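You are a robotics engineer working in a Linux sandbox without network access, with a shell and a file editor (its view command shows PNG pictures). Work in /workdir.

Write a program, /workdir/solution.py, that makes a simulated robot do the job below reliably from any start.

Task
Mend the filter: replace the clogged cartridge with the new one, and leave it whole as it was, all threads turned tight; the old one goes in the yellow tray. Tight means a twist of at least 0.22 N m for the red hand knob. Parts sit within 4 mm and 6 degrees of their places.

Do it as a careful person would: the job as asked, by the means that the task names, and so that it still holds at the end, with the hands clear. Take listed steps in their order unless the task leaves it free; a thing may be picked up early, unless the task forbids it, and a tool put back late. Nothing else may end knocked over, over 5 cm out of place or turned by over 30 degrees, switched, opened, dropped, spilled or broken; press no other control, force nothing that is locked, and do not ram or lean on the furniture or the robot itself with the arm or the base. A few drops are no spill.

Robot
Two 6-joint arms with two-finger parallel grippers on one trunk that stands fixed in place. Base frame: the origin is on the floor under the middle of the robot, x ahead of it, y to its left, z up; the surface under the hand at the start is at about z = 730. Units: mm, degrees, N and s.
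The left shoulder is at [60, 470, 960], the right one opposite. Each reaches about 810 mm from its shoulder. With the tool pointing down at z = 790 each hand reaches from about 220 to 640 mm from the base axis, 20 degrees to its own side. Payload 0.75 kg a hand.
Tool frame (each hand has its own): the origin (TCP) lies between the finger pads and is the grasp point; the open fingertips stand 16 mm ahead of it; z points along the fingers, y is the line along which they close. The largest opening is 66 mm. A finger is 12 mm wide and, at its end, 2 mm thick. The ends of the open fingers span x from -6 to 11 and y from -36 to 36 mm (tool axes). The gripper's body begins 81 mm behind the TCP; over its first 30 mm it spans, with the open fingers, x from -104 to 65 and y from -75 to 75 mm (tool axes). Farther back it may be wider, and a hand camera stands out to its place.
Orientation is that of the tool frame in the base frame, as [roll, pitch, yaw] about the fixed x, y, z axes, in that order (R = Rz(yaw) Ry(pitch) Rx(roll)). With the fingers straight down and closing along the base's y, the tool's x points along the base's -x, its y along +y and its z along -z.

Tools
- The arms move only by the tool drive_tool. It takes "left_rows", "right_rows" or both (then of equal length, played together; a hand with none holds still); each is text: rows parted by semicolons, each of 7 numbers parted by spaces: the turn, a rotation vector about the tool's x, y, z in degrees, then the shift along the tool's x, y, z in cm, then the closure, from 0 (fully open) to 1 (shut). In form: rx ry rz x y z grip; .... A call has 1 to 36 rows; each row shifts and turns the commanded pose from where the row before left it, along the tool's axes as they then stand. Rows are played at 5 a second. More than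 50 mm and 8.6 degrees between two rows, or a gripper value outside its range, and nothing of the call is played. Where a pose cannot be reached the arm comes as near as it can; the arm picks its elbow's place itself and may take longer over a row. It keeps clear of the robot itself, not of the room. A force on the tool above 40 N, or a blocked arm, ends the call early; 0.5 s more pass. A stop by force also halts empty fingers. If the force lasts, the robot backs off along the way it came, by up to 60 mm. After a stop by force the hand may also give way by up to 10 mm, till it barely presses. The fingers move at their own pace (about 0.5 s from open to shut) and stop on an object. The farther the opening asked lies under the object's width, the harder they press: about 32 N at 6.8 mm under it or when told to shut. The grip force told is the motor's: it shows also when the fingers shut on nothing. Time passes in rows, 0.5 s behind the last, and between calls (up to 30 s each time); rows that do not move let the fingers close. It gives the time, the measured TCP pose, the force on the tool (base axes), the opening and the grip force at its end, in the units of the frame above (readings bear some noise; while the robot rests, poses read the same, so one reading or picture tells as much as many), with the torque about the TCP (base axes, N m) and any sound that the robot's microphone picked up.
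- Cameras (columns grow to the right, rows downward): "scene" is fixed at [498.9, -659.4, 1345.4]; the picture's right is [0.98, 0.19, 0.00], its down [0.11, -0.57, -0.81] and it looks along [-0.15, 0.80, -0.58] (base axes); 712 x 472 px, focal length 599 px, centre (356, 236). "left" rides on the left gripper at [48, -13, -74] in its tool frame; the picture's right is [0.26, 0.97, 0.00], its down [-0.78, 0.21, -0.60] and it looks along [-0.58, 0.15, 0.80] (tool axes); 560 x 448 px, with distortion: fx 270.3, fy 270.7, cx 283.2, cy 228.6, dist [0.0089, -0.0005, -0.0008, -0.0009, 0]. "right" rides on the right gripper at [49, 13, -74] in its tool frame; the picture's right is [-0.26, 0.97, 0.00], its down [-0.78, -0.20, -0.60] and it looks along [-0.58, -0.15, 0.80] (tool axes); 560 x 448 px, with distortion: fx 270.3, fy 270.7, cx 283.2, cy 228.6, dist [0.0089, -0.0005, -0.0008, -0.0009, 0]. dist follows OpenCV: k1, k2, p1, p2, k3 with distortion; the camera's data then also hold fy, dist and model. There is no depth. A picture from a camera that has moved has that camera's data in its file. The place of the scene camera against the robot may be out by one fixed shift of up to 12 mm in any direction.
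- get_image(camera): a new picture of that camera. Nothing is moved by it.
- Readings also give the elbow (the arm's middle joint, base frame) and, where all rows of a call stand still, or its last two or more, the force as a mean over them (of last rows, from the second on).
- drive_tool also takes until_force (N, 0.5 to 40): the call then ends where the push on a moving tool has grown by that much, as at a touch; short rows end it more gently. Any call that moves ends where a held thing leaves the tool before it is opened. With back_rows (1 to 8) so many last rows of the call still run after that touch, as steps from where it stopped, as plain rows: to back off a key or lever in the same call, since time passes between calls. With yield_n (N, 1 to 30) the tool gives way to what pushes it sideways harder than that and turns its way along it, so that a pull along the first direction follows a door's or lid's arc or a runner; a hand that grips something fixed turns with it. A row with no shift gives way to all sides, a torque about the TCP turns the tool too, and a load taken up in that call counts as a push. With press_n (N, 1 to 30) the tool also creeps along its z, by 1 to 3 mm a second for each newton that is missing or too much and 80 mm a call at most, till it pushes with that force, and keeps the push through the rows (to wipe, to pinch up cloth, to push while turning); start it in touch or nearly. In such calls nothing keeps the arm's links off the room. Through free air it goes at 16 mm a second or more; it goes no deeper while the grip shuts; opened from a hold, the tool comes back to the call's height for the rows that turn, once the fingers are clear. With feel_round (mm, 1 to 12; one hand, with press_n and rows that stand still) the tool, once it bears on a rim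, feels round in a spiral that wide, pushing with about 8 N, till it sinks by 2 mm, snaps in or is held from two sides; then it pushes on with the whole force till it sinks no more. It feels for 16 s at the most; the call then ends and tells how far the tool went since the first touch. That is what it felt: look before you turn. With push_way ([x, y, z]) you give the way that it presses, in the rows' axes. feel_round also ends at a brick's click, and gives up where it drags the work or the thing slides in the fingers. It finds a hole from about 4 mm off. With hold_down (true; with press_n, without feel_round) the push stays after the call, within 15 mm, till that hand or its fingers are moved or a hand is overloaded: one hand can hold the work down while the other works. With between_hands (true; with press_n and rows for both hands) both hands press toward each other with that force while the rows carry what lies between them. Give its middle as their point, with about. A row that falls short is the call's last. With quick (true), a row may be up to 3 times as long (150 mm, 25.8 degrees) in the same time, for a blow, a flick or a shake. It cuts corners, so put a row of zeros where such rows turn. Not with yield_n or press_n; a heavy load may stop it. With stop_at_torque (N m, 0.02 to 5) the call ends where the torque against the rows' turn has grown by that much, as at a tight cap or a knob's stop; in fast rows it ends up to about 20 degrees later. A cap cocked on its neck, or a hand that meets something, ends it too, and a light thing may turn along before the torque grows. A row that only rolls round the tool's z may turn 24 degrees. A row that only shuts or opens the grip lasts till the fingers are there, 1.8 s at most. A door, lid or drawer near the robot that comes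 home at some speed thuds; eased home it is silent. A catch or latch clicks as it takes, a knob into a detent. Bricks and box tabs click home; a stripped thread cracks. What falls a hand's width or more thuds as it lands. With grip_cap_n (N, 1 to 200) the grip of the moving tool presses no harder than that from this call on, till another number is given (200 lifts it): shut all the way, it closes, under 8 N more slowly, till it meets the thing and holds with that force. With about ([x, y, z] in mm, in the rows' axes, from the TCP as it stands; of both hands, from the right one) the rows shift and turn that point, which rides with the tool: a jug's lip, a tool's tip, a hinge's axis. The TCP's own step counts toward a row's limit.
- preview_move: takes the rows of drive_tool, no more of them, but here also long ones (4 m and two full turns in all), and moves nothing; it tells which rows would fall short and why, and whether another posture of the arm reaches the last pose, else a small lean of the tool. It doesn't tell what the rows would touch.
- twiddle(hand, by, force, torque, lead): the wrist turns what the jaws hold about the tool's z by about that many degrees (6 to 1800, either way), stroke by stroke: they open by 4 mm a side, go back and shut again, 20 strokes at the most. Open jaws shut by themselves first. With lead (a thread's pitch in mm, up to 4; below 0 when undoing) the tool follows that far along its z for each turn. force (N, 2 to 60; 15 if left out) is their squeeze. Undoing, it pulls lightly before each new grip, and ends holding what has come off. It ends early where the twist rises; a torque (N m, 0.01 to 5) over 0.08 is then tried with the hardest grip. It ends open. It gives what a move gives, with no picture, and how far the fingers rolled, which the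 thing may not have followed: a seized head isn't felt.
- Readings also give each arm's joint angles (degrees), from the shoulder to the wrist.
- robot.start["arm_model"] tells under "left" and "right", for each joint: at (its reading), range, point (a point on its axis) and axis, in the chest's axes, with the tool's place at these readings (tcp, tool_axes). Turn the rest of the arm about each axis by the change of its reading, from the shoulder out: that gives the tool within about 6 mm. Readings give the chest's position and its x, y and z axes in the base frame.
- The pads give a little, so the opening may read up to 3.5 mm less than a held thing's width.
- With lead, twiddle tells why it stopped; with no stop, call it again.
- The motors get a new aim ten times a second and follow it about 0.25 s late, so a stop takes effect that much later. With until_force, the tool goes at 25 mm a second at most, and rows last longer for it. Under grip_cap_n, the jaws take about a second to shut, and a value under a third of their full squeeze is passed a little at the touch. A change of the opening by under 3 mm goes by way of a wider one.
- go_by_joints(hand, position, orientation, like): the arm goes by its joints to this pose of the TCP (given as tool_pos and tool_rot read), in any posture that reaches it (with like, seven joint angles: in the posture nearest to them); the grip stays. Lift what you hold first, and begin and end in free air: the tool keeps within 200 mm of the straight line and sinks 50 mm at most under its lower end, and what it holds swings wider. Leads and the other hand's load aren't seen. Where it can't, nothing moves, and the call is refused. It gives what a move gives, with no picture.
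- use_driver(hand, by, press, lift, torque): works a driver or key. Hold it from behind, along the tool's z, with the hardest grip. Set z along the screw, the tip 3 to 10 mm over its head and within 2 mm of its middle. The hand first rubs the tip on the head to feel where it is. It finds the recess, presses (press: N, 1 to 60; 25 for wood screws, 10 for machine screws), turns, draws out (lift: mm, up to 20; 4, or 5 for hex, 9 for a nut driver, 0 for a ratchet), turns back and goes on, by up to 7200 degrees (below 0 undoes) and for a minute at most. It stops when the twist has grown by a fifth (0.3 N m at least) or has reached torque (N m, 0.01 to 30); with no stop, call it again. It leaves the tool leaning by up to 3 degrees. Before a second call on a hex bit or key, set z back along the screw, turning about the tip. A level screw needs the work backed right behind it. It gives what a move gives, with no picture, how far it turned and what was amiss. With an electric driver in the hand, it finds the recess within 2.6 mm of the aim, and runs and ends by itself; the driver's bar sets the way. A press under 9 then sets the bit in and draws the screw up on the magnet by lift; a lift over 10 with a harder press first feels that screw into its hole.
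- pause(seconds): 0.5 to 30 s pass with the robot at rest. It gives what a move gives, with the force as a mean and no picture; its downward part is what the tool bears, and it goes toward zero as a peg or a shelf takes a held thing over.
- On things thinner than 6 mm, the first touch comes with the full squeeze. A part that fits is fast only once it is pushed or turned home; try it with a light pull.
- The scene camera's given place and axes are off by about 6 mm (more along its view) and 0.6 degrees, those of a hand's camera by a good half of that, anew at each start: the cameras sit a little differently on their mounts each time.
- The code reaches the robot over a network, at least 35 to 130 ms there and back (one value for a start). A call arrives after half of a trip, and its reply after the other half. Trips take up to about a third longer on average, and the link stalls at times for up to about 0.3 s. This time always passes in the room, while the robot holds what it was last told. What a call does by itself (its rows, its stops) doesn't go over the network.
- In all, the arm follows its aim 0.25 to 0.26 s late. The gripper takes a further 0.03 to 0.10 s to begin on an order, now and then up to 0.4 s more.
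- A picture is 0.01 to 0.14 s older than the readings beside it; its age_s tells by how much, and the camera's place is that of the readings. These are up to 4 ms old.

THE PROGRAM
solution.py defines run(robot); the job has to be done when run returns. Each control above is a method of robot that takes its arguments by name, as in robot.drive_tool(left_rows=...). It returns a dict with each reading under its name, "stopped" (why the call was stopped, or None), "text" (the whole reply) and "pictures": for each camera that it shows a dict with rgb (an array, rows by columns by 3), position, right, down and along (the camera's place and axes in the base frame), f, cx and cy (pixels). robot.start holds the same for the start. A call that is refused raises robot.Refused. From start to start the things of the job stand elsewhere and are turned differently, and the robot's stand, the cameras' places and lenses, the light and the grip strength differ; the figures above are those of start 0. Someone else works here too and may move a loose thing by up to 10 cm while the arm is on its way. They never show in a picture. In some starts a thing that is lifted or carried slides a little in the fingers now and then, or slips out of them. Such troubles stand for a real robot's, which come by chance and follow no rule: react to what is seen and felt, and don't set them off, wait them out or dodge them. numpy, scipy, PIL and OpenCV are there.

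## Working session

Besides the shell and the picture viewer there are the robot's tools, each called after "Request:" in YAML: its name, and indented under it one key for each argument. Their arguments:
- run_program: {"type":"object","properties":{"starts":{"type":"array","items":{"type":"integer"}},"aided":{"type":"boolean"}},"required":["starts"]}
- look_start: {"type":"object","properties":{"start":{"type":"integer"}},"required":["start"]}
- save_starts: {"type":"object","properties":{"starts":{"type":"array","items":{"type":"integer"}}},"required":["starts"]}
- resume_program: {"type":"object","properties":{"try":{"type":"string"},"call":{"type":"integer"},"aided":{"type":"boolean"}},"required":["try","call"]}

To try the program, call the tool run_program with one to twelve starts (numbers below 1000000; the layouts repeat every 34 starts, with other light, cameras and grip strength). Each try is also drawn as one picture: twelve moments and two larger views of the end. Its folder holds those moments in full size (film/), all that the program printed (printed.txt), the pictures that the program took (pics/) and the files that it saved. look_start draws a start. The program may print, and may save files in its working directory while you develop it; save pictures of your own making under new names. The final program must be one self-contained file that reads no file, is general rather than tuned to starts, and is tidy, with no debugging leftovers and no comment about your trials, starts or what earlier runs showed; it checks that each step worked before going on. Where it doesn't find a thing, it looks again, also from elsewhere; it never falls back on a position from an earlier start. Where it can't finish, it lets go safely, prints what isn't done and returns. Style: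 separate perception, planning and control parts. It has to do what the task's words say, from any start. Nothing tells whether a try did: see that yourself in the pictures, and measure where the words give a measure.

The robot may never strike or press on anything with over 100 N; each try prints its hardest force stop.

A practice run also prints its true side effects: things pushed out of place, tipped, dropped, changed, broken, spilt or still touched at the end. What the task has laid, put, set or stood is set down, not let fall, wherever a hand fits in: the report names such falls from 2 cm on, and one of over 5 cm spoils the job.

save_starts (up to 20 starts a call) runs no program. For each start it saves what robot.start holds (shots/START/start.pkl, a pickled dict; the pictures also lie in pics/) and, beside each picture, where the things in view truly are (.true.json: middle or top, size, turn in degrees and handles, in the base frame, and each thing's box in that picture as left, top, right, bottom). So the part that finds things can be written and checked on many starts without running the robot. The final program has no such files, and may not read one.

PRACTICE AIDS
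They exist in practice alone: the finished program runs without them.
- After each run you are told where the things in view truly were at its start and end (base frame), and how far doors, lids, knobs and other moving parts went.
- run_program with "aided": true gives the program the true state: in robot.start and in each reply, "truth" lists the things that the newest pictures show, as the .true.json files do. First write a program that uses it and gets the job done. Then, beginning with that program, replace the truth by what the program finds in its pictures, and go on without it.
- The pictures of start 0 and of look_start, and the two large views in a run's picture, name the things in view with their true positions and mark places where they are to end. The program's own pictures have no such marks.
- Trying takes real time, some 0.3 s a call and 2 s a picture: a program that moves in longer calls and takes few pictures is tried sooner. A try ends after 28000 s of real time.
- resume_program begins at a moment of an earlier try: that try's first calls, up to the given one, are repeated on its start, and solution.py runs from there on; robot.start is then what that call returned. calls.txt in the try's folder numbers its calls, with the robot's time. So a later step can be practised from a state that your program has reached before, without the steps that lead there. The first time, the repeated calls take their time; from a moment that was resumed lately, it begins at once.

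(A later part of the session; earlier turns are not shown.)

Request:
run_program:
  starts: [0,9,8,7,4,27,2,21]
  aided: true

```text
start 0: the program ran to its end; ended at 519 s after 286 calls; force stops 0; side effects: none; picture: runs/014_start0/film.png
truly, at the start (base frame, mm): new cartridge middle [542.0, -230.0, 784.0], turned -178.0 degrees; filter hood middle [470.0, -100.0, 834.0], turned -90.0 degrees; red hand knob middle [470.0, -100.0, 885.0], turned -90.0 degrees; clogged cartridge middle [470.0, -100.0, 804.0], turned -90.0 degrees; yellow tray top [470.0, 145.0, 746.0], turned -90.0 degrees; yellow tray middle [470.0, 145.0, 757.0], turned -90.0 degrees; dust filter pot middle [470.0, -100.0, 813.0], turned -90.0 degrees; filter kit board middle [460.0, -100.0, 736.0], turned -90.0 degrees
truly, at the end (base frame, mm): new cartridge middle [471.0, -100.0, 804.0], turned -169.0 degrees; filter hood middle [470.0, -99.0, 834.0], turned -92.0 degrees; red hand knob middle [470.0, -100.0, 885.0], turned -51.0 degrees; clogged cartridge middle [470.0, 143.0, 788.0], turned -47.0 degrees; yellow tray top [470.0, 145.0, 746.0], turned -90.0 degrees; gold trimming burr middle [385.0, 640.0, 773.0], turned -90.0 degrees; spindle leaflet middle [574.0, 630.0, 863.0], turned -90.0 degrees; yellow tray middle [470.0, 145.0, 757.0], turned -90.0 degrees
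checkpoint find the kit call 0 t 0.0
checkpoint stand up the new cartridge call 0 t 0.0
102 take off the knob: the knob does not come off
checkpoint trouble call 102 t 185.0
checkpoint take off the knob call 126 t 223.9
checkpoint take off the hood call 138 t 245.1
checkpoint put the old cartridge in the tray call 165 t 293.8
checkpoint fit the new cartridge call 200 t 347.5
checkpoint fit the hood call 218 t 376.3
checkpoint screw on the knob call 285 t 515.2
checkpoint clear the hands call 286 t 519.3
DONE

start 9: the program ran to its end; ended at 232 s after 134 calls; force stops 0; side effects: filter knob on the floor; picture: runs/014_start9/film.png
truly, at the start (base frame, mm): new cartridge middle [330.0, -152.0, 784.0], turned -132.0 degrees; filter hood middle [420.0, 0.0, 834.0], turned -90.0 degrees; red hand knob middle [420.0, 0.0, 885.0], turned -90.0 degrees; clogged cartridge middle [420.0, 0.0, 804.0], turned -90.0 degrees; yellow tray top [420.0, 245.0, 746.0], turned -90.0 degrees; yellow tray middle [420.0, 245.0, 757.0], turned -90.0 degrees; dust filter pot middle [420.0, 0.0, 813.0], turned -90.0 degrees; filter kit board middle [410.0, 0.0, 736.0], turned -90.0 degrees
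truly, at the end (base frame, mm): new cartridge middle [330.0, -152.0, 784.0], turned -132.0 degrees; filter hood middle [423.0, 0.0, 834.0], turned -90.0 degrees; clogged cartridge middle [423.0, 0.0, 804.0], turned -90.0 degrees; yellow tray top [420.0, 245.0, 746.0], turned -90.0 degrees; yellow tray middle [420.0, 245.0, 757.0], turned -90.0 degrees; gold trimming burr middle [335.0, 740.0, 773.0], turned -90.0 degrees; spindle leaflet middle [524.0, 730.0, 863.0], turned -90.0 degrees
checkpoint find the kit call 0 t 0.0
checkpoint stand up the new cartridge call 0 t 0.0
59 take off the knob: the knob slipped out of the fingers
checkpoint trouble call 59 t 112.0
79 take off the knob: the knob is not to be seen on its stud
checkpoint trouble call 79 t 140.1
97 take off the knob: the knob is not to be seen
checkpoint trouble call 97 t 173.0
114 take off the knob: the knob is not to be seen
checkpoint trouble call 114 t 199.9
131 take off the knob: the knob is not to be seen
checkpoint trouble call 131 t 226.9
checkpoint letting go call 133 t 229.8
checkpoint letting go call 133 t 229.8
checkpoint letting go call 133 t 229.8
checkpoint letting go call 133 t 229.8
checkpoint letting go call 133 t 229.8
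checkpoint letting go call 134 t 232.2
Not done: take off the knob

start 8: the program ran to its end; ended at 367 s after 188 calls; force stops 0; side effects: none; picture: runs/014_start8/film.png
truly, at the start (base frame, mm): new cartridge middle [647.0, -208.0, 756.0], turned 90.0 degrees; filter hood middle [470.0, 50.0, 834.0], turned -90.0 degrees; red hand knob middle [470.0, 50.0, 885.0], turned -90.0 degrees; clogged cartridge middle [470.0, 50.0, 804.0], turned -90.0 degrees; yellow tray top [470.0, 295.0, 746.0], turned -90.0 degrees; yellow tray middle [470.0, 295.0, 757.0], turned -90.0 degrees; dust filter pot middle [470.0, 50.0, 813.0], turned -90.0 degrees; filter kit board middle [460.0, 50.0, 736.0], turned -90.0 degrees
truly, at the end (base frame, mm): new cartridge middle [382.0, -60.0, 784.0], turned 146.0 degrees; filter hood middle [451.0, 17.0, 834.0], turned -59.0 degrees; red hand knob middle [451.0, 17.0, 892.0], turned -100.0 degrees; clogged cartridge middle [450.0, 17.0, 804.0], turned -62.0 degrees; yellow tray top [470.0, 295.0, 746.0], turned -90.0 degrees; yellow tray middle [470.0, 295.0, 757.0], turned -90.0 degrees; pad carton middle [165.0, -580.0, 738.0], turned -86.0 degrees; blue mailer left inner wall middle [165.0, -686.0, 731.0], turned to 0.0 degrees (shut 90.0, open 0.0); blue mailer left wall top middle [165.0, -720.0, 731.0], turned to 0.0 degrees (shut 90.0, open 0.0)
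truly, parts that move: blue mailer left inner wall turns from 90 (shut) to 0 (open) degrees: 0 at the start, 0 to 0 on the way, 0 at the end; blue mailer left wall top turns from 90 (shut) to 0 (open) degrees: 0 at the start, 0 to 0 on the way, 0 at the end
checkpoint find the kit call 0 t 0.0
checkpoint stand up the new cartridge call 28 t 61.0
103 take off the knob: the knob slipped out of the fingers
checkpoint trouble call 103 t 197.2
122 take off the knob: the knob is not to be seen
checkpoint trouble call 122 t 234.1
143 take off the knob: the knob is not to be seen
checkpoint trouble call 143 t 276.5
164 take off the knob: the knob is not to be seen
checkpoint trouble call 164 t 318.6
185 take off the knob: the knob is not to be seen
checkpoint trouble call 185 t 361.0
checkpoint letting go call 187 t 364.5
checkpoint letting go call 187 t 364.5
checkpoint letting go call 187 t 364.5
checkpoint letting go call 187 t 364.5
checkpoint letting go call 187 t 364.5
checkpoint letting go call 188 t 366.9
Not done: take off the knob

start 7: the program ran to its end; ended at 424 s after 221 calls; force stops 0; side effects: none; picture: runs/014_start7/film.png
truly, at the start (base frame, mm): new cartridge middle [598.0, -36.0, 756.0], turned -89.0 degrees; filter hood middle [420.0, 50.0, 834.0], turned -90.0 degrees; red hand knob middle [420.0, 50.0, 885.0], turned -90.0 degrees; clogged cartridge middle [420.0, 50.0, 804.0], turned -90.0 degrees; yellow tray top [420.0, 295.0, 746.0], turned -90.0 degrees; yellow tray middle [420.0, 295.0, 757.0], turned -90.0 degrees; dust filter pot middle [420.0, 50.0, 813.0], turned -90.0 degrees; filter kit board middle [410.0, 50.0, 736.0], turned -90.0 degrees
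truly, at the end (base frame, mm): new cartridge middle [421.0, 49.0, 804.0], turned -47.0 degrees; filter hood middle [420.0, 49.0, 834.0], turned -88.0 degrees; red hand knob middle [420.0, 50.0, 885.0], turned -172.0 degrees; clogged cartridge middle [422.0, 293.0, 788.0], turned -70.0 degrees; yellow tray top [420.0, 295.0, 746.0], turned -90.0 degrees; yellow tray middle [420.0, 295.0, 757.0], turned -90.0 degrees; pad carton middle [115.0, -580.0, 738.0], turned -86.0 degrees; blue mailer left inner wall middle [115.0, -686.0, 731.0], turned to 0.0 degrees (shut 90.0, open 0.0)
truly, parts that move: blue mailer left inner wall turns from 90 (shut) to 0 (open) degrees: 0 at the start, 0 to 0 on the way, 0 at the end
checkpoint find the kit call 0 t 0.0
22 stand up the new cartridge: the fingers did not get round the new cartridge
checkpoint trouble call 22 t 47.7
checkpoint stand up the new cartridge call 40 t 76.5
checkpoint take off the knob call 98 t 184.3
checkpoint take off the hood call 110 t 205.0
checkpoint put the old cartridge in the tray call 123 t 227.5
checkpoint fit the new cartridge call 142 t 259.5
checkpoint fit the hood call 160 t 286.8
checkpoint screw on the knob call 220 t 420.3
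checkpoint clear the hands call 221 t 424.4
DONE

start 4: the program ran to its end; ended at 475 s after 234 calls; force stops 0; side effects: none; picture: runs/014_start4/film.png
truly, at the start (base frame, mm): new cartridge middle [601.0, -220.0, 756.0], turned 87.0 degrees; filter hood middle [420.0, -50.0, 834.0], turned -90.0 degrees; red hand knob middle [420.0, -50.0, 885.0], turned -90.0 degrees; clogged cartridge middle [420.0, -50.0, 804.0], turned -90.0 degrees; yellow tray top [420.0, 195.0, 746.0], turned -90.0 degrees; yellow tray middle [420.0, 195.0, 757.0], turned -90.0 degrees; dust filter pot middle [420.0, -50.0, 813.0], turned -90.0 degrees; filter kit board middle [410.0, -50.0, 736.0], turned -90.0 degrees
truly, at the end (base frame, mm): new cartridge middle [422.0, -49.0, 804.0], turned -174.0 degrees; filter hood middle [421.0, -48.0, 834.0], turned -92.0 degrees; red hand knob middle [421.0, -49.0, 885.0], turned -36.0 degrees; clogged cartridge middle [421.0, 192.0, 788.0], turned -107.0 degrees; yellow tray top [420.0, 195.0, 746.0], turned -90.0 degrees; yellow tray middle [420.0, 195.0, 757.0], turned -90.0 degrees; spindle leaflet middle [524.0, 680.0, 863.0], turned -90.0 degrees; pad carton middle [115.0, -680.0, 738.0], turned -86.0 degrees
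checkpoint find the kit call 0 t 0.0
checkpoint stand up the new cartridge call 26 t 65.0
checkpoint take off the knob call 78 t 166.9
checkpoint take off the hood call 90 t 189.3
checkpoint put the old cartridge in the tray call 118 t 244.3
checkpoint fit the new cartridge call 153 t 298.1
checkpoint fit the hood call 169 t 325.9
checkpoint screw on the knob call 233 t 471.1
checkpoint clear the hands call 234 t 475.4
DONE

start 27: the program ran to its end; ended at 433 s after 227 calls; force stops 0; side effects: none; picture: runs/014_start27/film.png
truly, at the start (base frame, mm): new cartridge middle [497.0, -338.0, 756.0], turned -1.0 degrees; filter hood middle [420.0, 50.0, 834.0], turned -90.0 degrees; red hand knob middle [420.0, 50.0, 885.0], turned -90.0 degrees; clogged cartridge middle [420.0, 50.0, 804.0], turned -90.0 degrees; yellow tray top [420.0, 295.0, 746.0], turned -90.0 degrees; dust filter pot middle [420.0, 50.0, 813.0], turned -90.0 degrees; filter kit board middle [410.0, 50.0, 736.0], turned -90.0 degrees; yellow tray middle [420.0, 295.0, 757.0], turned -90.0 degrees
truly, at the end (base frame, mm): new cartridge middle [420.0, 49.0, 804.0], turned -155.0 degrees; filter hood middle [421.0, 49.0, 834.0], turned -99.0 degrees; red hand knob middle [420.0, 50.0, 885.0], turned -133.0 degrees; clogged cartridge middle [422.0, 293.0, 788.0], turned -80.0 degrees; yellow tray top [420.0, 295.0, 746.0], turned -90.0 degrees; yellow tray middle [420.0, 295.0, 757.0], turned -90.0 degrees; pad carton middle [115.0, -580.0, 738.0], turned -86.0 degrees; blue mailer left inner wall middle [115.0, -686.0, 731.0], turned to 0.0 degrees (shut 90.0, open 0.0)
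truly, parts that move: blue mailer left inner wall turns from 90 (shut) to 0 (open) degrees: 0 at the start, 0 to 0 on the way, 0 at the end
checkpoint find the kit call 3 t 6.6
checkpoint stand up the new cartridge call 17 t 35.5
checkpoint take off the knob call 103 t 193.8
checkpoint take off the hood call 115 t 215.7
checkpoint put the old cartridge in the tray call 127 t 237.0
checkpoint fit the new cartridge call 143 t 264.1
checkpoint fit the hood call 162 t 294.3
checkpoint screw on the knob call 226 t 428.2
checkpoint clear the hands call 227 t 432.6
DONE

start 2: the program ran to its end; ended at 590 s after 334 calls; force stops 0; side effects: none; picture: runs/014_start2/film.png
truly, at the start (base frame, mm): new cartridge middle [481.0, -245.0, 784.0], turned -144.0 degrees; filter hood middle [420.0, 50.0, 834.0], turned -90.0 degrees; red hand knob middle [420.0, 50.0, 885.0], turned -90.0 degrees; clogged cartridge middle [420.0, 50.0, 804.0], turned -90.0 degrees; yellow tray top [420.0, 295.0, 746.0], turned -90.0 degrees; dust filter pot middle [420.0, 50.0, 813.0], turned -90.0 degrees; yellow tray middle [420.0, 295.0, 757.0], turned -90.0 degrees; filter kit board middle [410.0, 50.0, 736.0], turned -90.0 degrees
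truly, at the end (base frame, mm): new cartridge middle [421.0, 49.0, 804.0], turned -18.0 degrees; filter hood middle [421.0, 48.0, 834.0], turned -82.0 degrees; red hand knob middle [421.0, 49.0, 885.0], turned -20.0 degrees; clogged cartridge middle [422.0, 294.0, 788.0], turned -67.0 degrees; yellow tray top [420.0, 295.0, 746.0], turned -90.0 degrees; yellow tray middle [420.0, 295.0, 757.0], turned -90.0 degrees; pad carton middle [115.0, -580.0, 738.0], turned -86.0 degrees; blue mailer left inner wall middle [115.0, -686.0, 731.0], turned to 0.0 degrees (shut 90.0, open 0.0)
truly, parts that move: blue mailer left inner wall turns from 90 (shut) to 0 (open) degrees: 0 at the start, 0 to 0 on the way, 0 at the end
checkpoint find the kit call 5 t 8.6
checkpoint stand up the new cartridge call 5 t 8.6
117 take off the knob: the knob does not come off
checkpoint trouble call 117 t 206.5
checkpoint take off the knob call 140 t 242.1
checkpoint take off the hood call 154 t 264.9
checkpoint put the old cartridge in the tray call 166 t 285.1
checkpoint fit the new cartridge call 235 t 400.1
checkpoint fit the hood call 254 t 428.7
checkpoint screw on the knob call 333 t 585.6
checkpoint clear the hands call 334 t 590.0
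DONE

start 21: the program ran to its end; ended at 456 s after 240 calls; force stops 0; side effects: none; picture: runs/014_start21/film.png
truly, at the start (base frame, mm): new cartridge middle [542.0, -99.0, 784.0], turned -37.0 degrees; filter hood middle [470.0, 100.0, 834.0], turned -90.0 degrees; red hand knob middle [470.0, 100.0, 885.0], turned -90.0 degrees; clogged cartridge middle [470.0, 100.0, 804.0], turned -90.0 degrees; yellow tray top [470.0, 345.0, 746.0], turned -90.0 degrees; dust filter pot middle [470.0, 100.0, 813.0], turned -90.0 degrees; filter kit board middle [460.0, 100.0, 736.0], turned -90.0 degrees
truly, at the end (base frame, mm): new cartridge middle [472.0, 98.0, 804.0], turned -32.0 degrees; filter hood middle [472.0, 99.0, 834.0], turned -22.0 degrees; red hand knob middle [471.0, 99.0, 885.0], turned -30.0 degrees; clogged cartridge middle [472.0, 343.0, 788.0], turned -59.0 degrees; yellow tray top [470.0, 345.0, 746.0], turned -90.0 degrees; pad carton middle [165.0, -530.0, 738.0], turned -86.0 degrees; yellow tray middle [470.0, 345.0, 757.0], turned -90.0 degrees; blue mailer left inner wall middle [165.0, -636.0, 731.0], turned to 0.0 degrees (shut 90.0, open 0.0); blue mailer left wall top middle [165.0, -670.0, 731.0], turned to 0.0 degrees (shut 90.0, open 0.0); blue mailer left back ear middle [252.0, -715.0, 731.0], turned to 0.0 degrees (shut 90.0, open 0.0); blue mailer left lid wing middle [340.0, -725.0, 731.0], turned to 0.0 degrees (shut 90.0, open 0.0); blue mailer left outer wall middle [165.0, -705.0, 731.0], turned to -0.0 degrees (shut 90.0, open 0.0)
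truly, parts that move: blue mailer left inner wall turns from 90 (shut) to 0 (open) degrees: 0 at the start, 0 to 0 on the way, 0 at the end; blue mailer left wall top turns from 90 (shut) to 0 (open) degrees: 0 at the start, 0 to 0 on the way, 0 at the end; blue mailer left back ear turns from 90 (shut) to 0 (open) degrees: 0 at the start, 0 to 0 on the way, 0 at the end; blue mailer left lid wing turns from 90 (shut) to 0 (open) degrees: 0 at the start, 0 to 0 on the way, 0 at the end; blue mailer left outer wall turns from 90 (shut) to 0 (open) degrees: -0 at the start, -0 to -0 on the way, -0 at the end
checkpoint find the kit call 0 t 0.0
checkpoint stand up the new cartridge call 0 t 0.0
checkpoint take off the knob call 57 t 110.3
checkpoint take off the hood call 69 t 131.6
checkpoint put the old cartridge in the tray call 81 t 153.6
checkpoint fit the new cartridge call 133 t 253.5
140 fit the hood: the hood slipped out of the fingers
checkpoint trouble call 140 t 264.7
checkpoint fit the hood call 177 t 324.5
checkpoint screw on the knob call 239 t 451.9
checkpoint clear the hands call 240 t 456.1
DONE
```

```bash
cd /workdir && ls && wc -l src/*.py && cat src/a_head.py src/f_control.py
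```

```text
__pycache__
dev
pics
runs
shots
solution.py
src
start0
  161 src/a_head.py
  267 src/b_vision.py
  103 src/c_models.py
  322 src/d_scene.py
  270 src/e_plan.py
  213 src/f_control.py
  471 src/g_job.py
 1807 total
"""Replace the clogged cartridge of the dust filter and close the filter again.

All places are given in the kit frame: its origin lies on the floor under the filter's
stud, x points across the board to the wall, y along the board to the tray, z up.
Units are mm, degrees, N and N m.
"""
from collections import namedtuple

import cv2
import numpy as np
from scipy.linalg import block_diag
from scipy.ndimage import gaussian_filter1d
from scipy.spatial.transform import Rotation

# ======================================================================================
# Geometry
# ======================================================================================

EX, EY, EZ = np.eye(3)
UPSIDE_DOWN = np.diag([-1.0, 1.0, -1.0])
SWIVEL, SHOULDER, ELBOW, FOREARM, WRIST, ROLL = range(6)


def vec(*values):
    return np.array(values, float)


def norm(v):
    return np.linalg.norm(v, axis=-1)


def unit(v):
    v = np.asarray(v, float)
    return v / (norm(v)[..., None] + 1e-12)


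def turn(rotvec):
    return Rotation.from_rotvec(np.asarray(rotvec, float), degrees=True).as_matrix()


def rotvec(matrix):
    return Rotation.from_matrix(matrix).as_rotvec(degrees=True)


def turn_onto(a, b):
    """The smallest rotation that takes direction a to direction b."""
    axis = np.cross(a, b)
    return turn(unit(axis) * np.degrees(np.arctan2(norm(axis), np.dot(a, b))))


def level(angle):
    """The level unit vector at this angle from x."""
    return vec(np.cos(np.radians(angle)), np.sin(np.radians(angle)), 0)


def bearing(v):
    return float(np.degrees(np.arctan2(v[1], v[0])))


def wrapped(angle, period=360):
    return (angle + period / 2) % period - period / 2


def angle_between(a, b):
    return float(np.degrees(np.arctan2(norm(np.cross(a, b)), np.dot(a, b))))


class Pose:
    """A rigid transform; `a @ b` chains two of them, `a(points)` maps points."""

    def __init__(self, p=(0, 0, 0), R=None):
        self.p = np.array(p, float)
        self.R = np.eye(3) if R is None else np.array(R, float)

    def __matmul__(self, other):
        return Pose(self.p + self.R @ other.p, self.R @ other.R)

    def __call__(self, points):
        return np.asarray(points, float) @ self.R.T + self.p

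    @property
    def axis(self):
        return self.R[:, 2]

    def inverse(self):
        return Pose(-self.R.T @ self.p, self.R.T)

    def shifted(self, step):
        return Pose(self.p + step, self.R)

    def nudged(self, twist):
        """Turned about its own origin by twist[:3] and shifted by twist[3:]."""
        return Pose(self.p + twist[3:6], turn(twist[:3]) @ self.R)

    def spun(self, angle):
        """Turned about its own z."""
        return Pose(self.p, self.R @ turn(angle * EZ))

    def twist_to(self, other):
        return np.r_[rotvec(other.R @ self.R.T), other.p - self.p]


class Kinematics:
    """One arm's six joints, from the robot's own arm model, in the base frame.

    On either arm the last joint's angle is counted so that it grows as a screw is undone.
    """

    def __init__(self, start, side):
        model = start["arm_model"][side]
        chest = Pose(start["chest position"], np.array(start["chest axes"]).T)
        tool_axes = Rotation.from_matrix(np.array(model["tool_axes"]).T).as_matrix()
        self.tool = chest @ Pose(model["tcp"], tool_axes)
        self.joints = [i for i, (lo, hi) in enumerate(model["range"]) if hi > lo]
        axes = unit(np.array(model["axis"])[self.joints] @ chest.R.T)
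        self.signs = np.r_[np.ones(ROLL), -np.sign(axes[ROLL] @ self.tool.axis)]
        self.axes = axes * self.signs[:, None]
        self.rest = self.angles(model["at"])
        self.limits = np.sort(np.array(model["range"], float)[self.joints] * self.signs[:, None])
        self.points = chest(model["point"])[self.joints]
        self.shoulder = self.points[SHOULDER]

    def angles(self, readings):
        return np.array(readings, float)[self.joints] * self.signs

    def chain(self, q):
        """The tool's pose, and each joint's axis and a point on it."""
        R, t, axes, points = np.eye(3), np.zeros(3), [], []
        for Q, axis, point in zip(turn(self.axes * (q - self.rest)[:, None]), self.axes, self.points):
            axes.append(R @ axis)
            points.append(R @ point + t)
            R, t = R @ Q, t + R @ (point - Q @ point)
        return Pose(t, R) @ self.tool, np.array(axes), np.array(points)

    def forward(self, q):
        return self.chain(q)[0]

    def velocities(self, q, point=(0, 0, 0)):
        """The tool's turn and the shift of a point in its frame for one degree of each joint."""
        pose, axes, points = self.chain(q)
        return pose, np.vstack([axes.T, np.radians(np.cross(axes, pose(point) - points)).T])

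    def inverse(self, goal, q):
        """The joint angles near q that come closest to the goal, and by how much they miss it."""
        weight, q = vec(4, 4, 4, 1, 1, 1), q.copy()
        pose, J = self.velocities(q)
        q[ROLL] += rotvec(goal.R @ (turn_onto(pose.axis, goal.axis) @ pose.R).T) @ J[:3, ROLL]
        for _ in range(40):
            pose, J = self.velocities(q)
            error, J = pose.twist_to(goal) * weight, J * weight[:, None]
            step = np.linalg.solve(J.T @ J + np.eye(6) * (0.01 + 0.01 * norm(error)), J.T @ error)
            q, before = q + step * min(1, 15 / (abs(step).max() + 1e-9)), q
            q[:ROLL] = np.clip(q[:ROLL], *self.limits[:ROLL].T)
            if abs(q - before).max() < 2e-3:
                break
        if q[WRIST] < 0:
            q[FOREARM:] = wrapped(q[FOREARM] + 180), -q[WRIST], q[ROLL] + 180
        q[ROLL] = wrapped(q[ROLL])
        return q, float(norm(error))


# ======================================================================================
# Control: one arm
# ======================================================================================

JOINT_SAG = vec(0, -0.9, 0.2, 0, -0.2, 0)             # how far a joint at rest trails its aim
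JOINT_SLACK = vec(0.1, 1.05, 0.36, 0.1, 0.17, 0.15)   # how much farther when it has to move
JOINT_DOUBT, TOOL_DOUBT = spread(1.5, 2, 3, 3.5, 3.5, 3.5), 6.0
KIT_DOUBT = spread(0.4, 0.4, 0.4, 15, 15, 2)
GRIP_FORCE = 32


class Slipped(Trouble):
    """The held part has left the fingers."""


class Arm:
    """Moves one hand to poses in the kit frame.

    Each joint's reading is off by a fixed angle, and the hand beyond that by a slowly changing
    turn and shift; every picture of the hand's camera refines both. Sag and friction are
    learnt and made up joint by joint.
    """

    def __init__(self, robot, side, scene):
        self.robot, self.side, self.scene = robot, side, scene
        self.kinematics = Kinematics(robot.start, side)
        self.sag, self.slack = JOINT_SAG.copy(), JOINT_SLACK.copy()
        self.closure = 0.0
        self.part = self.hold = None
        self._take(robot.start)
        self.place_kit(Pose())
        self.aim = self.looked_from = self.joints
        self.camera = HandCamera(self.read.inverse() @ Picture(robot.start["pictures"][side]).told)

    def place_kit(self, kit):
        """Takes the kit frame to be roughly at this pose in the base frame."""
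        shifts = self.kinematics.velocities(self.joints)[1][3:] / TOOL_DOUBT
        self.kit, self.offsets, self.error = kit, np.zeros(6), np.zeros(6)
        self.covariance = block_diag(np.linalg.inv(np.linalg.inv(JOINT_DOUBT) + shifts.T @ shifts), KIT_DOUBT)

    def _take(self, reply):
        def reading(name):
            return np.array(reply[f"{self.side}_{name}"], float)

        self.read = Pose(reading("tool_pos"), Rotation.from_euler("xyz", reading("tool_rot"), degrees=True).as_matrix())
        self.joints, _ = self.kinematics.inverse(self.read, self.kinematics.angles(reading("joint angles")))
        self.width, self.force, self.torque = float(reading("width")), reading("force"), reading("torque")

    def pose_at(self, q):
        """The tool's true pose in the kit frame at these readings."""
        return (self.kit.inverse() @ self.kinematics.forward(q + self.offsets)).nudged(self.error)

    def in_base(self, pose):
        return self.kit @ pose.nudged(-self.error)

    @property
    def pose(self):
        return self.pose_at(self.joints)

    @property
    def held_pose(self):
        return self.pose @ self.hold

    @property
    def twist(self):
        """The torque that the held thing sets against being screwed in."""
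        return float(-self.torque @ self.read.axis)

    def solve(self, pose, seed=None):
        """The joint angles for a pose and their miss; given a seed, the last joint stays on its side."""
        q, miss = self.kinematics.inverse(self.in_base(pose), (self.joints if seed is None else seed) + self.offsets)
        q -= self.offsets
        if seed is not None:
            q[ROLL] = seed[ROLL] + wrapped(q[ROLL] - seed[ROLL])
        q[ROLL] = np.clip(q[ROLL], -FULL_ROLL, FULL_ROLL)
        return q, miss

    def _play(self, steps, **options):
        """Plays rows, each a turn and a shift in mm along the tool's axes; tells whether they all ran."""
        for first in range(0, len(steps), 36):
            rows = "; ".join(" ".join(f"{value:.4f}" for value in (*step[:3], *(step[3:] / 10), self.closure))
                             for step in steps[first:first + 36])
            reply = self.robot.drive_tool(**{f"{self.side}_rows": rows}, **options)
            self._take(reply)
            if reply["stopped"]:
                self.aim = self.joints
            elif "out of reach" in reply["text"]:
                self.aim = self.joints + self.sag
            if self.part and self.width < 2 * self.part.head.radius - 12:
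                part, self.part = self.part, None
                part.pose = part.pose if part.fitted else self.pose @ self.hold
                raise Slipped(f"the {part.name} slipped out of the fingers")
            if reply["stopped"]:
                return False
        return True

    def _steps(self, aims):
        """The rows that lead through the joint aims."""
        steps = []
        for aim in aims:
            a, b = self.kinematics.forward(self.aim), self.kinematics.forward(aim)
            twist = a.twist_to(b)
            count = int(max(norm(twist[3:]) / 48, norm(twist[:3]) / 8.4)) + 1
            poses = [a.nudged(twist * k / count) for k in range(count + 1)]
            steps += [np.r_[rotvec(c.R.T @ d.R), c.R.T @ (d.p - c.p)] for c, d in zip(poses, poses[1:])]
            self.aim = aim
        return steps

    def follow(self, path, free=True, **options):
        """Drives through a list of joint angles. A free move ends with the joints eased off."""
        start, reached, way, aims = self.joints, self.joints, np.zeros(6), []
        for q in path:
            moves = abs(q - reached) > 0.04
            way, reached = np.where(moves, np.sign(q - reached), way), np.where(moves, q, reached)
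            aims.append(np.where(way != 0, reached + self.sag + way * self.slack, self.aim))
        aims += [aims[-1]] * 2 + [aims[-1] - way * self.slack] * free
        done = self._play(self._steps(aims), **options)
        if done and free:
            miss, far = (self.joints - reached) * abs(way), abs(reached - start) > 3
            self.sag = self.sag - np.where(far, 0.7, 0.45) * miss
            change = -np.where(far, 0.1, 0.2) * way * np.clip(miss, -0.6, 0.6)
            self.slack = np.clip(self.slack + change, 0.3 * JOINT_SLACK, 2.5 * JOINT_SLACK)
        return done

    def ease_off(self):
        """Ends any push or pull."""
        self._play(self._steps([self.joints + self.sag]))

    def travel(self, goal):
        if not self.follow(route(self.scene, self, goal)):
            raise Trouble("the arm was stopped on its way")

    def move(self, goal, speed=20, **options):
        return self.follow(straight_path(self, goal, speed), **options)

    def settle(self, goal, point=(0, 0, 0), across=0.8, height=2.5):
        """Closes in on a nearby pose; the last millimetres of a point of the tool are left to the wrist."""
        for _ in range(6):
            off, q = goal(point) - self.pose(point), self.joints.copy()
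            if norm(off[:2]) > 3 or abs(off[2]) > height or norm(self.pose.twist_to(goal)[:3]) > 1.2:
                q = self.solve(goal, q)[0]
            elif norm(off[:2]) > across:
                q[FOREARM:ROLL] += np.linalg.solve(self.kinematics.velocities(q, point)[1][3:5, FOREARM:ROLL], off[:2])
            else:
                break
            self.follow([q])

    def lifted(self, height, q=None):
        """The joint angles with the hand lifted by the shoulder alone, which keeps its aim best."""
        q = (self.joints if q is None else q).copy()
        q[SHOULDER] += height / self.kinematics.velocities(q)[1][5, SHOULDER]
        return q

    def above(self, goal, height):
        return self.pose_at(self.lifted(height, self.solve(goal, self.joints)[0]))

    def lift(self, height, **options):
        count = int(abs(height) / 4) + 1
        return self.follow([self.lifted(height * (k + 1) / count) for k in range(count)], **options)

    def roll_to(self, angle, speed=23, **options):
        """Turns the last joint alone, `speed` degrees a row."""
        way = angle - self.aim[ROLL]
        count = int(abs(way) / speed) + 1
        self.aim = np.r_[self.aim[:ROLL], angle]
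        return self._play([vec(0, 0, -way / count, 0, 0, 0)] * count + [np.zeros(6)], **options)

    def open(self, width=FULL_OPENING):
        if self.part:
            self.part.pose = self.held_pose
        self.part, self.closure = None, 1 - width / FULL_OPENING
        if abs(self.width - width) > 1:
            self._play([np.zeros(6)] * 2)

    def grip(self, part):
        """Shuts the fingers on a part that lies between them; tells whether they met it."""
        self.closure = 1.0
        self._play([np.zeros(6)] * 3, grip_cap_n=GRIP_FORCE)
        if abs(self.width + 1 + part.head.dent - 2 * part.head.radius) > 5:
            return False
        hold = self.pose.inverse() @ part.pose
        pivot = hold.inverse().p * EZ
        centred = Pose(hold(pivot) * (1, 0, 1), turn_onto(hold.axis, unit(hold.axis * (1, 0, 1))) @ hold.R)
        self.part, self.hold = part, centred @ Pose(-pivot)
        return True

    def look(self, data=None):
        """Takes a picture, and corrects by it the poses of the hand, the pot and the held part."""
        picture = self.camera.prepare(data or self.robot.get_image(camera=self.side)["pictures"][self.side], self.width)
        if self.part:
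            self.hold = self.camera.measure_hold(picture, self.part, self.hold) or self.hold
        drift = norm((self.joints - self.looked_from)[:ROLL]) / 20 + abs(self.joints - self.looked_from)[ROLL] / 400
        covariance = self.covariance + spread(*[0] * 6, *[0.06 + 0.3 * drift] * 3, *[0.2 + 1.0 * drift] * 3)
        effect = np.hstack([self.kinematics.velocities(self.joints + self.offsets)[1], np.eye(6)])
        prior = Estimate(self.pose, effect @ covariance @ effect.T)
        pot = Estimate(self.scene.pot, spread(0.01, 0.01, 1.5, 0.8, 0.8, 0.01))
        (tool, pot), (board, plate) = self.camera.locate(picture, prior, pot)
        picture.located = board.count + plate.count >= 28 and board.share > 0.35
        picture.board, picture.plate = board, plate
        if picture.located:
            gain = covariance @ effect.T @ np.linalg.inv(prior.covariance)
            self.offsets = self.offsets + gain[:6] @ prior.pose.twist_to(tool.pose)
            self.error = self.error + self.pose.twist_to(tool.pose)
            self.covariance = covariance - gain @ (prior.covariance - tool.covariance) @ gain.T
            self.looked_from = self.joints
            if plate.count >= 12:
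                self.scene.move_pot(pot.pose)
        picture.camera = self.pose @ self.camera.mount
        if picture.located:
            self.camera.balance(picture)
        return picture
```

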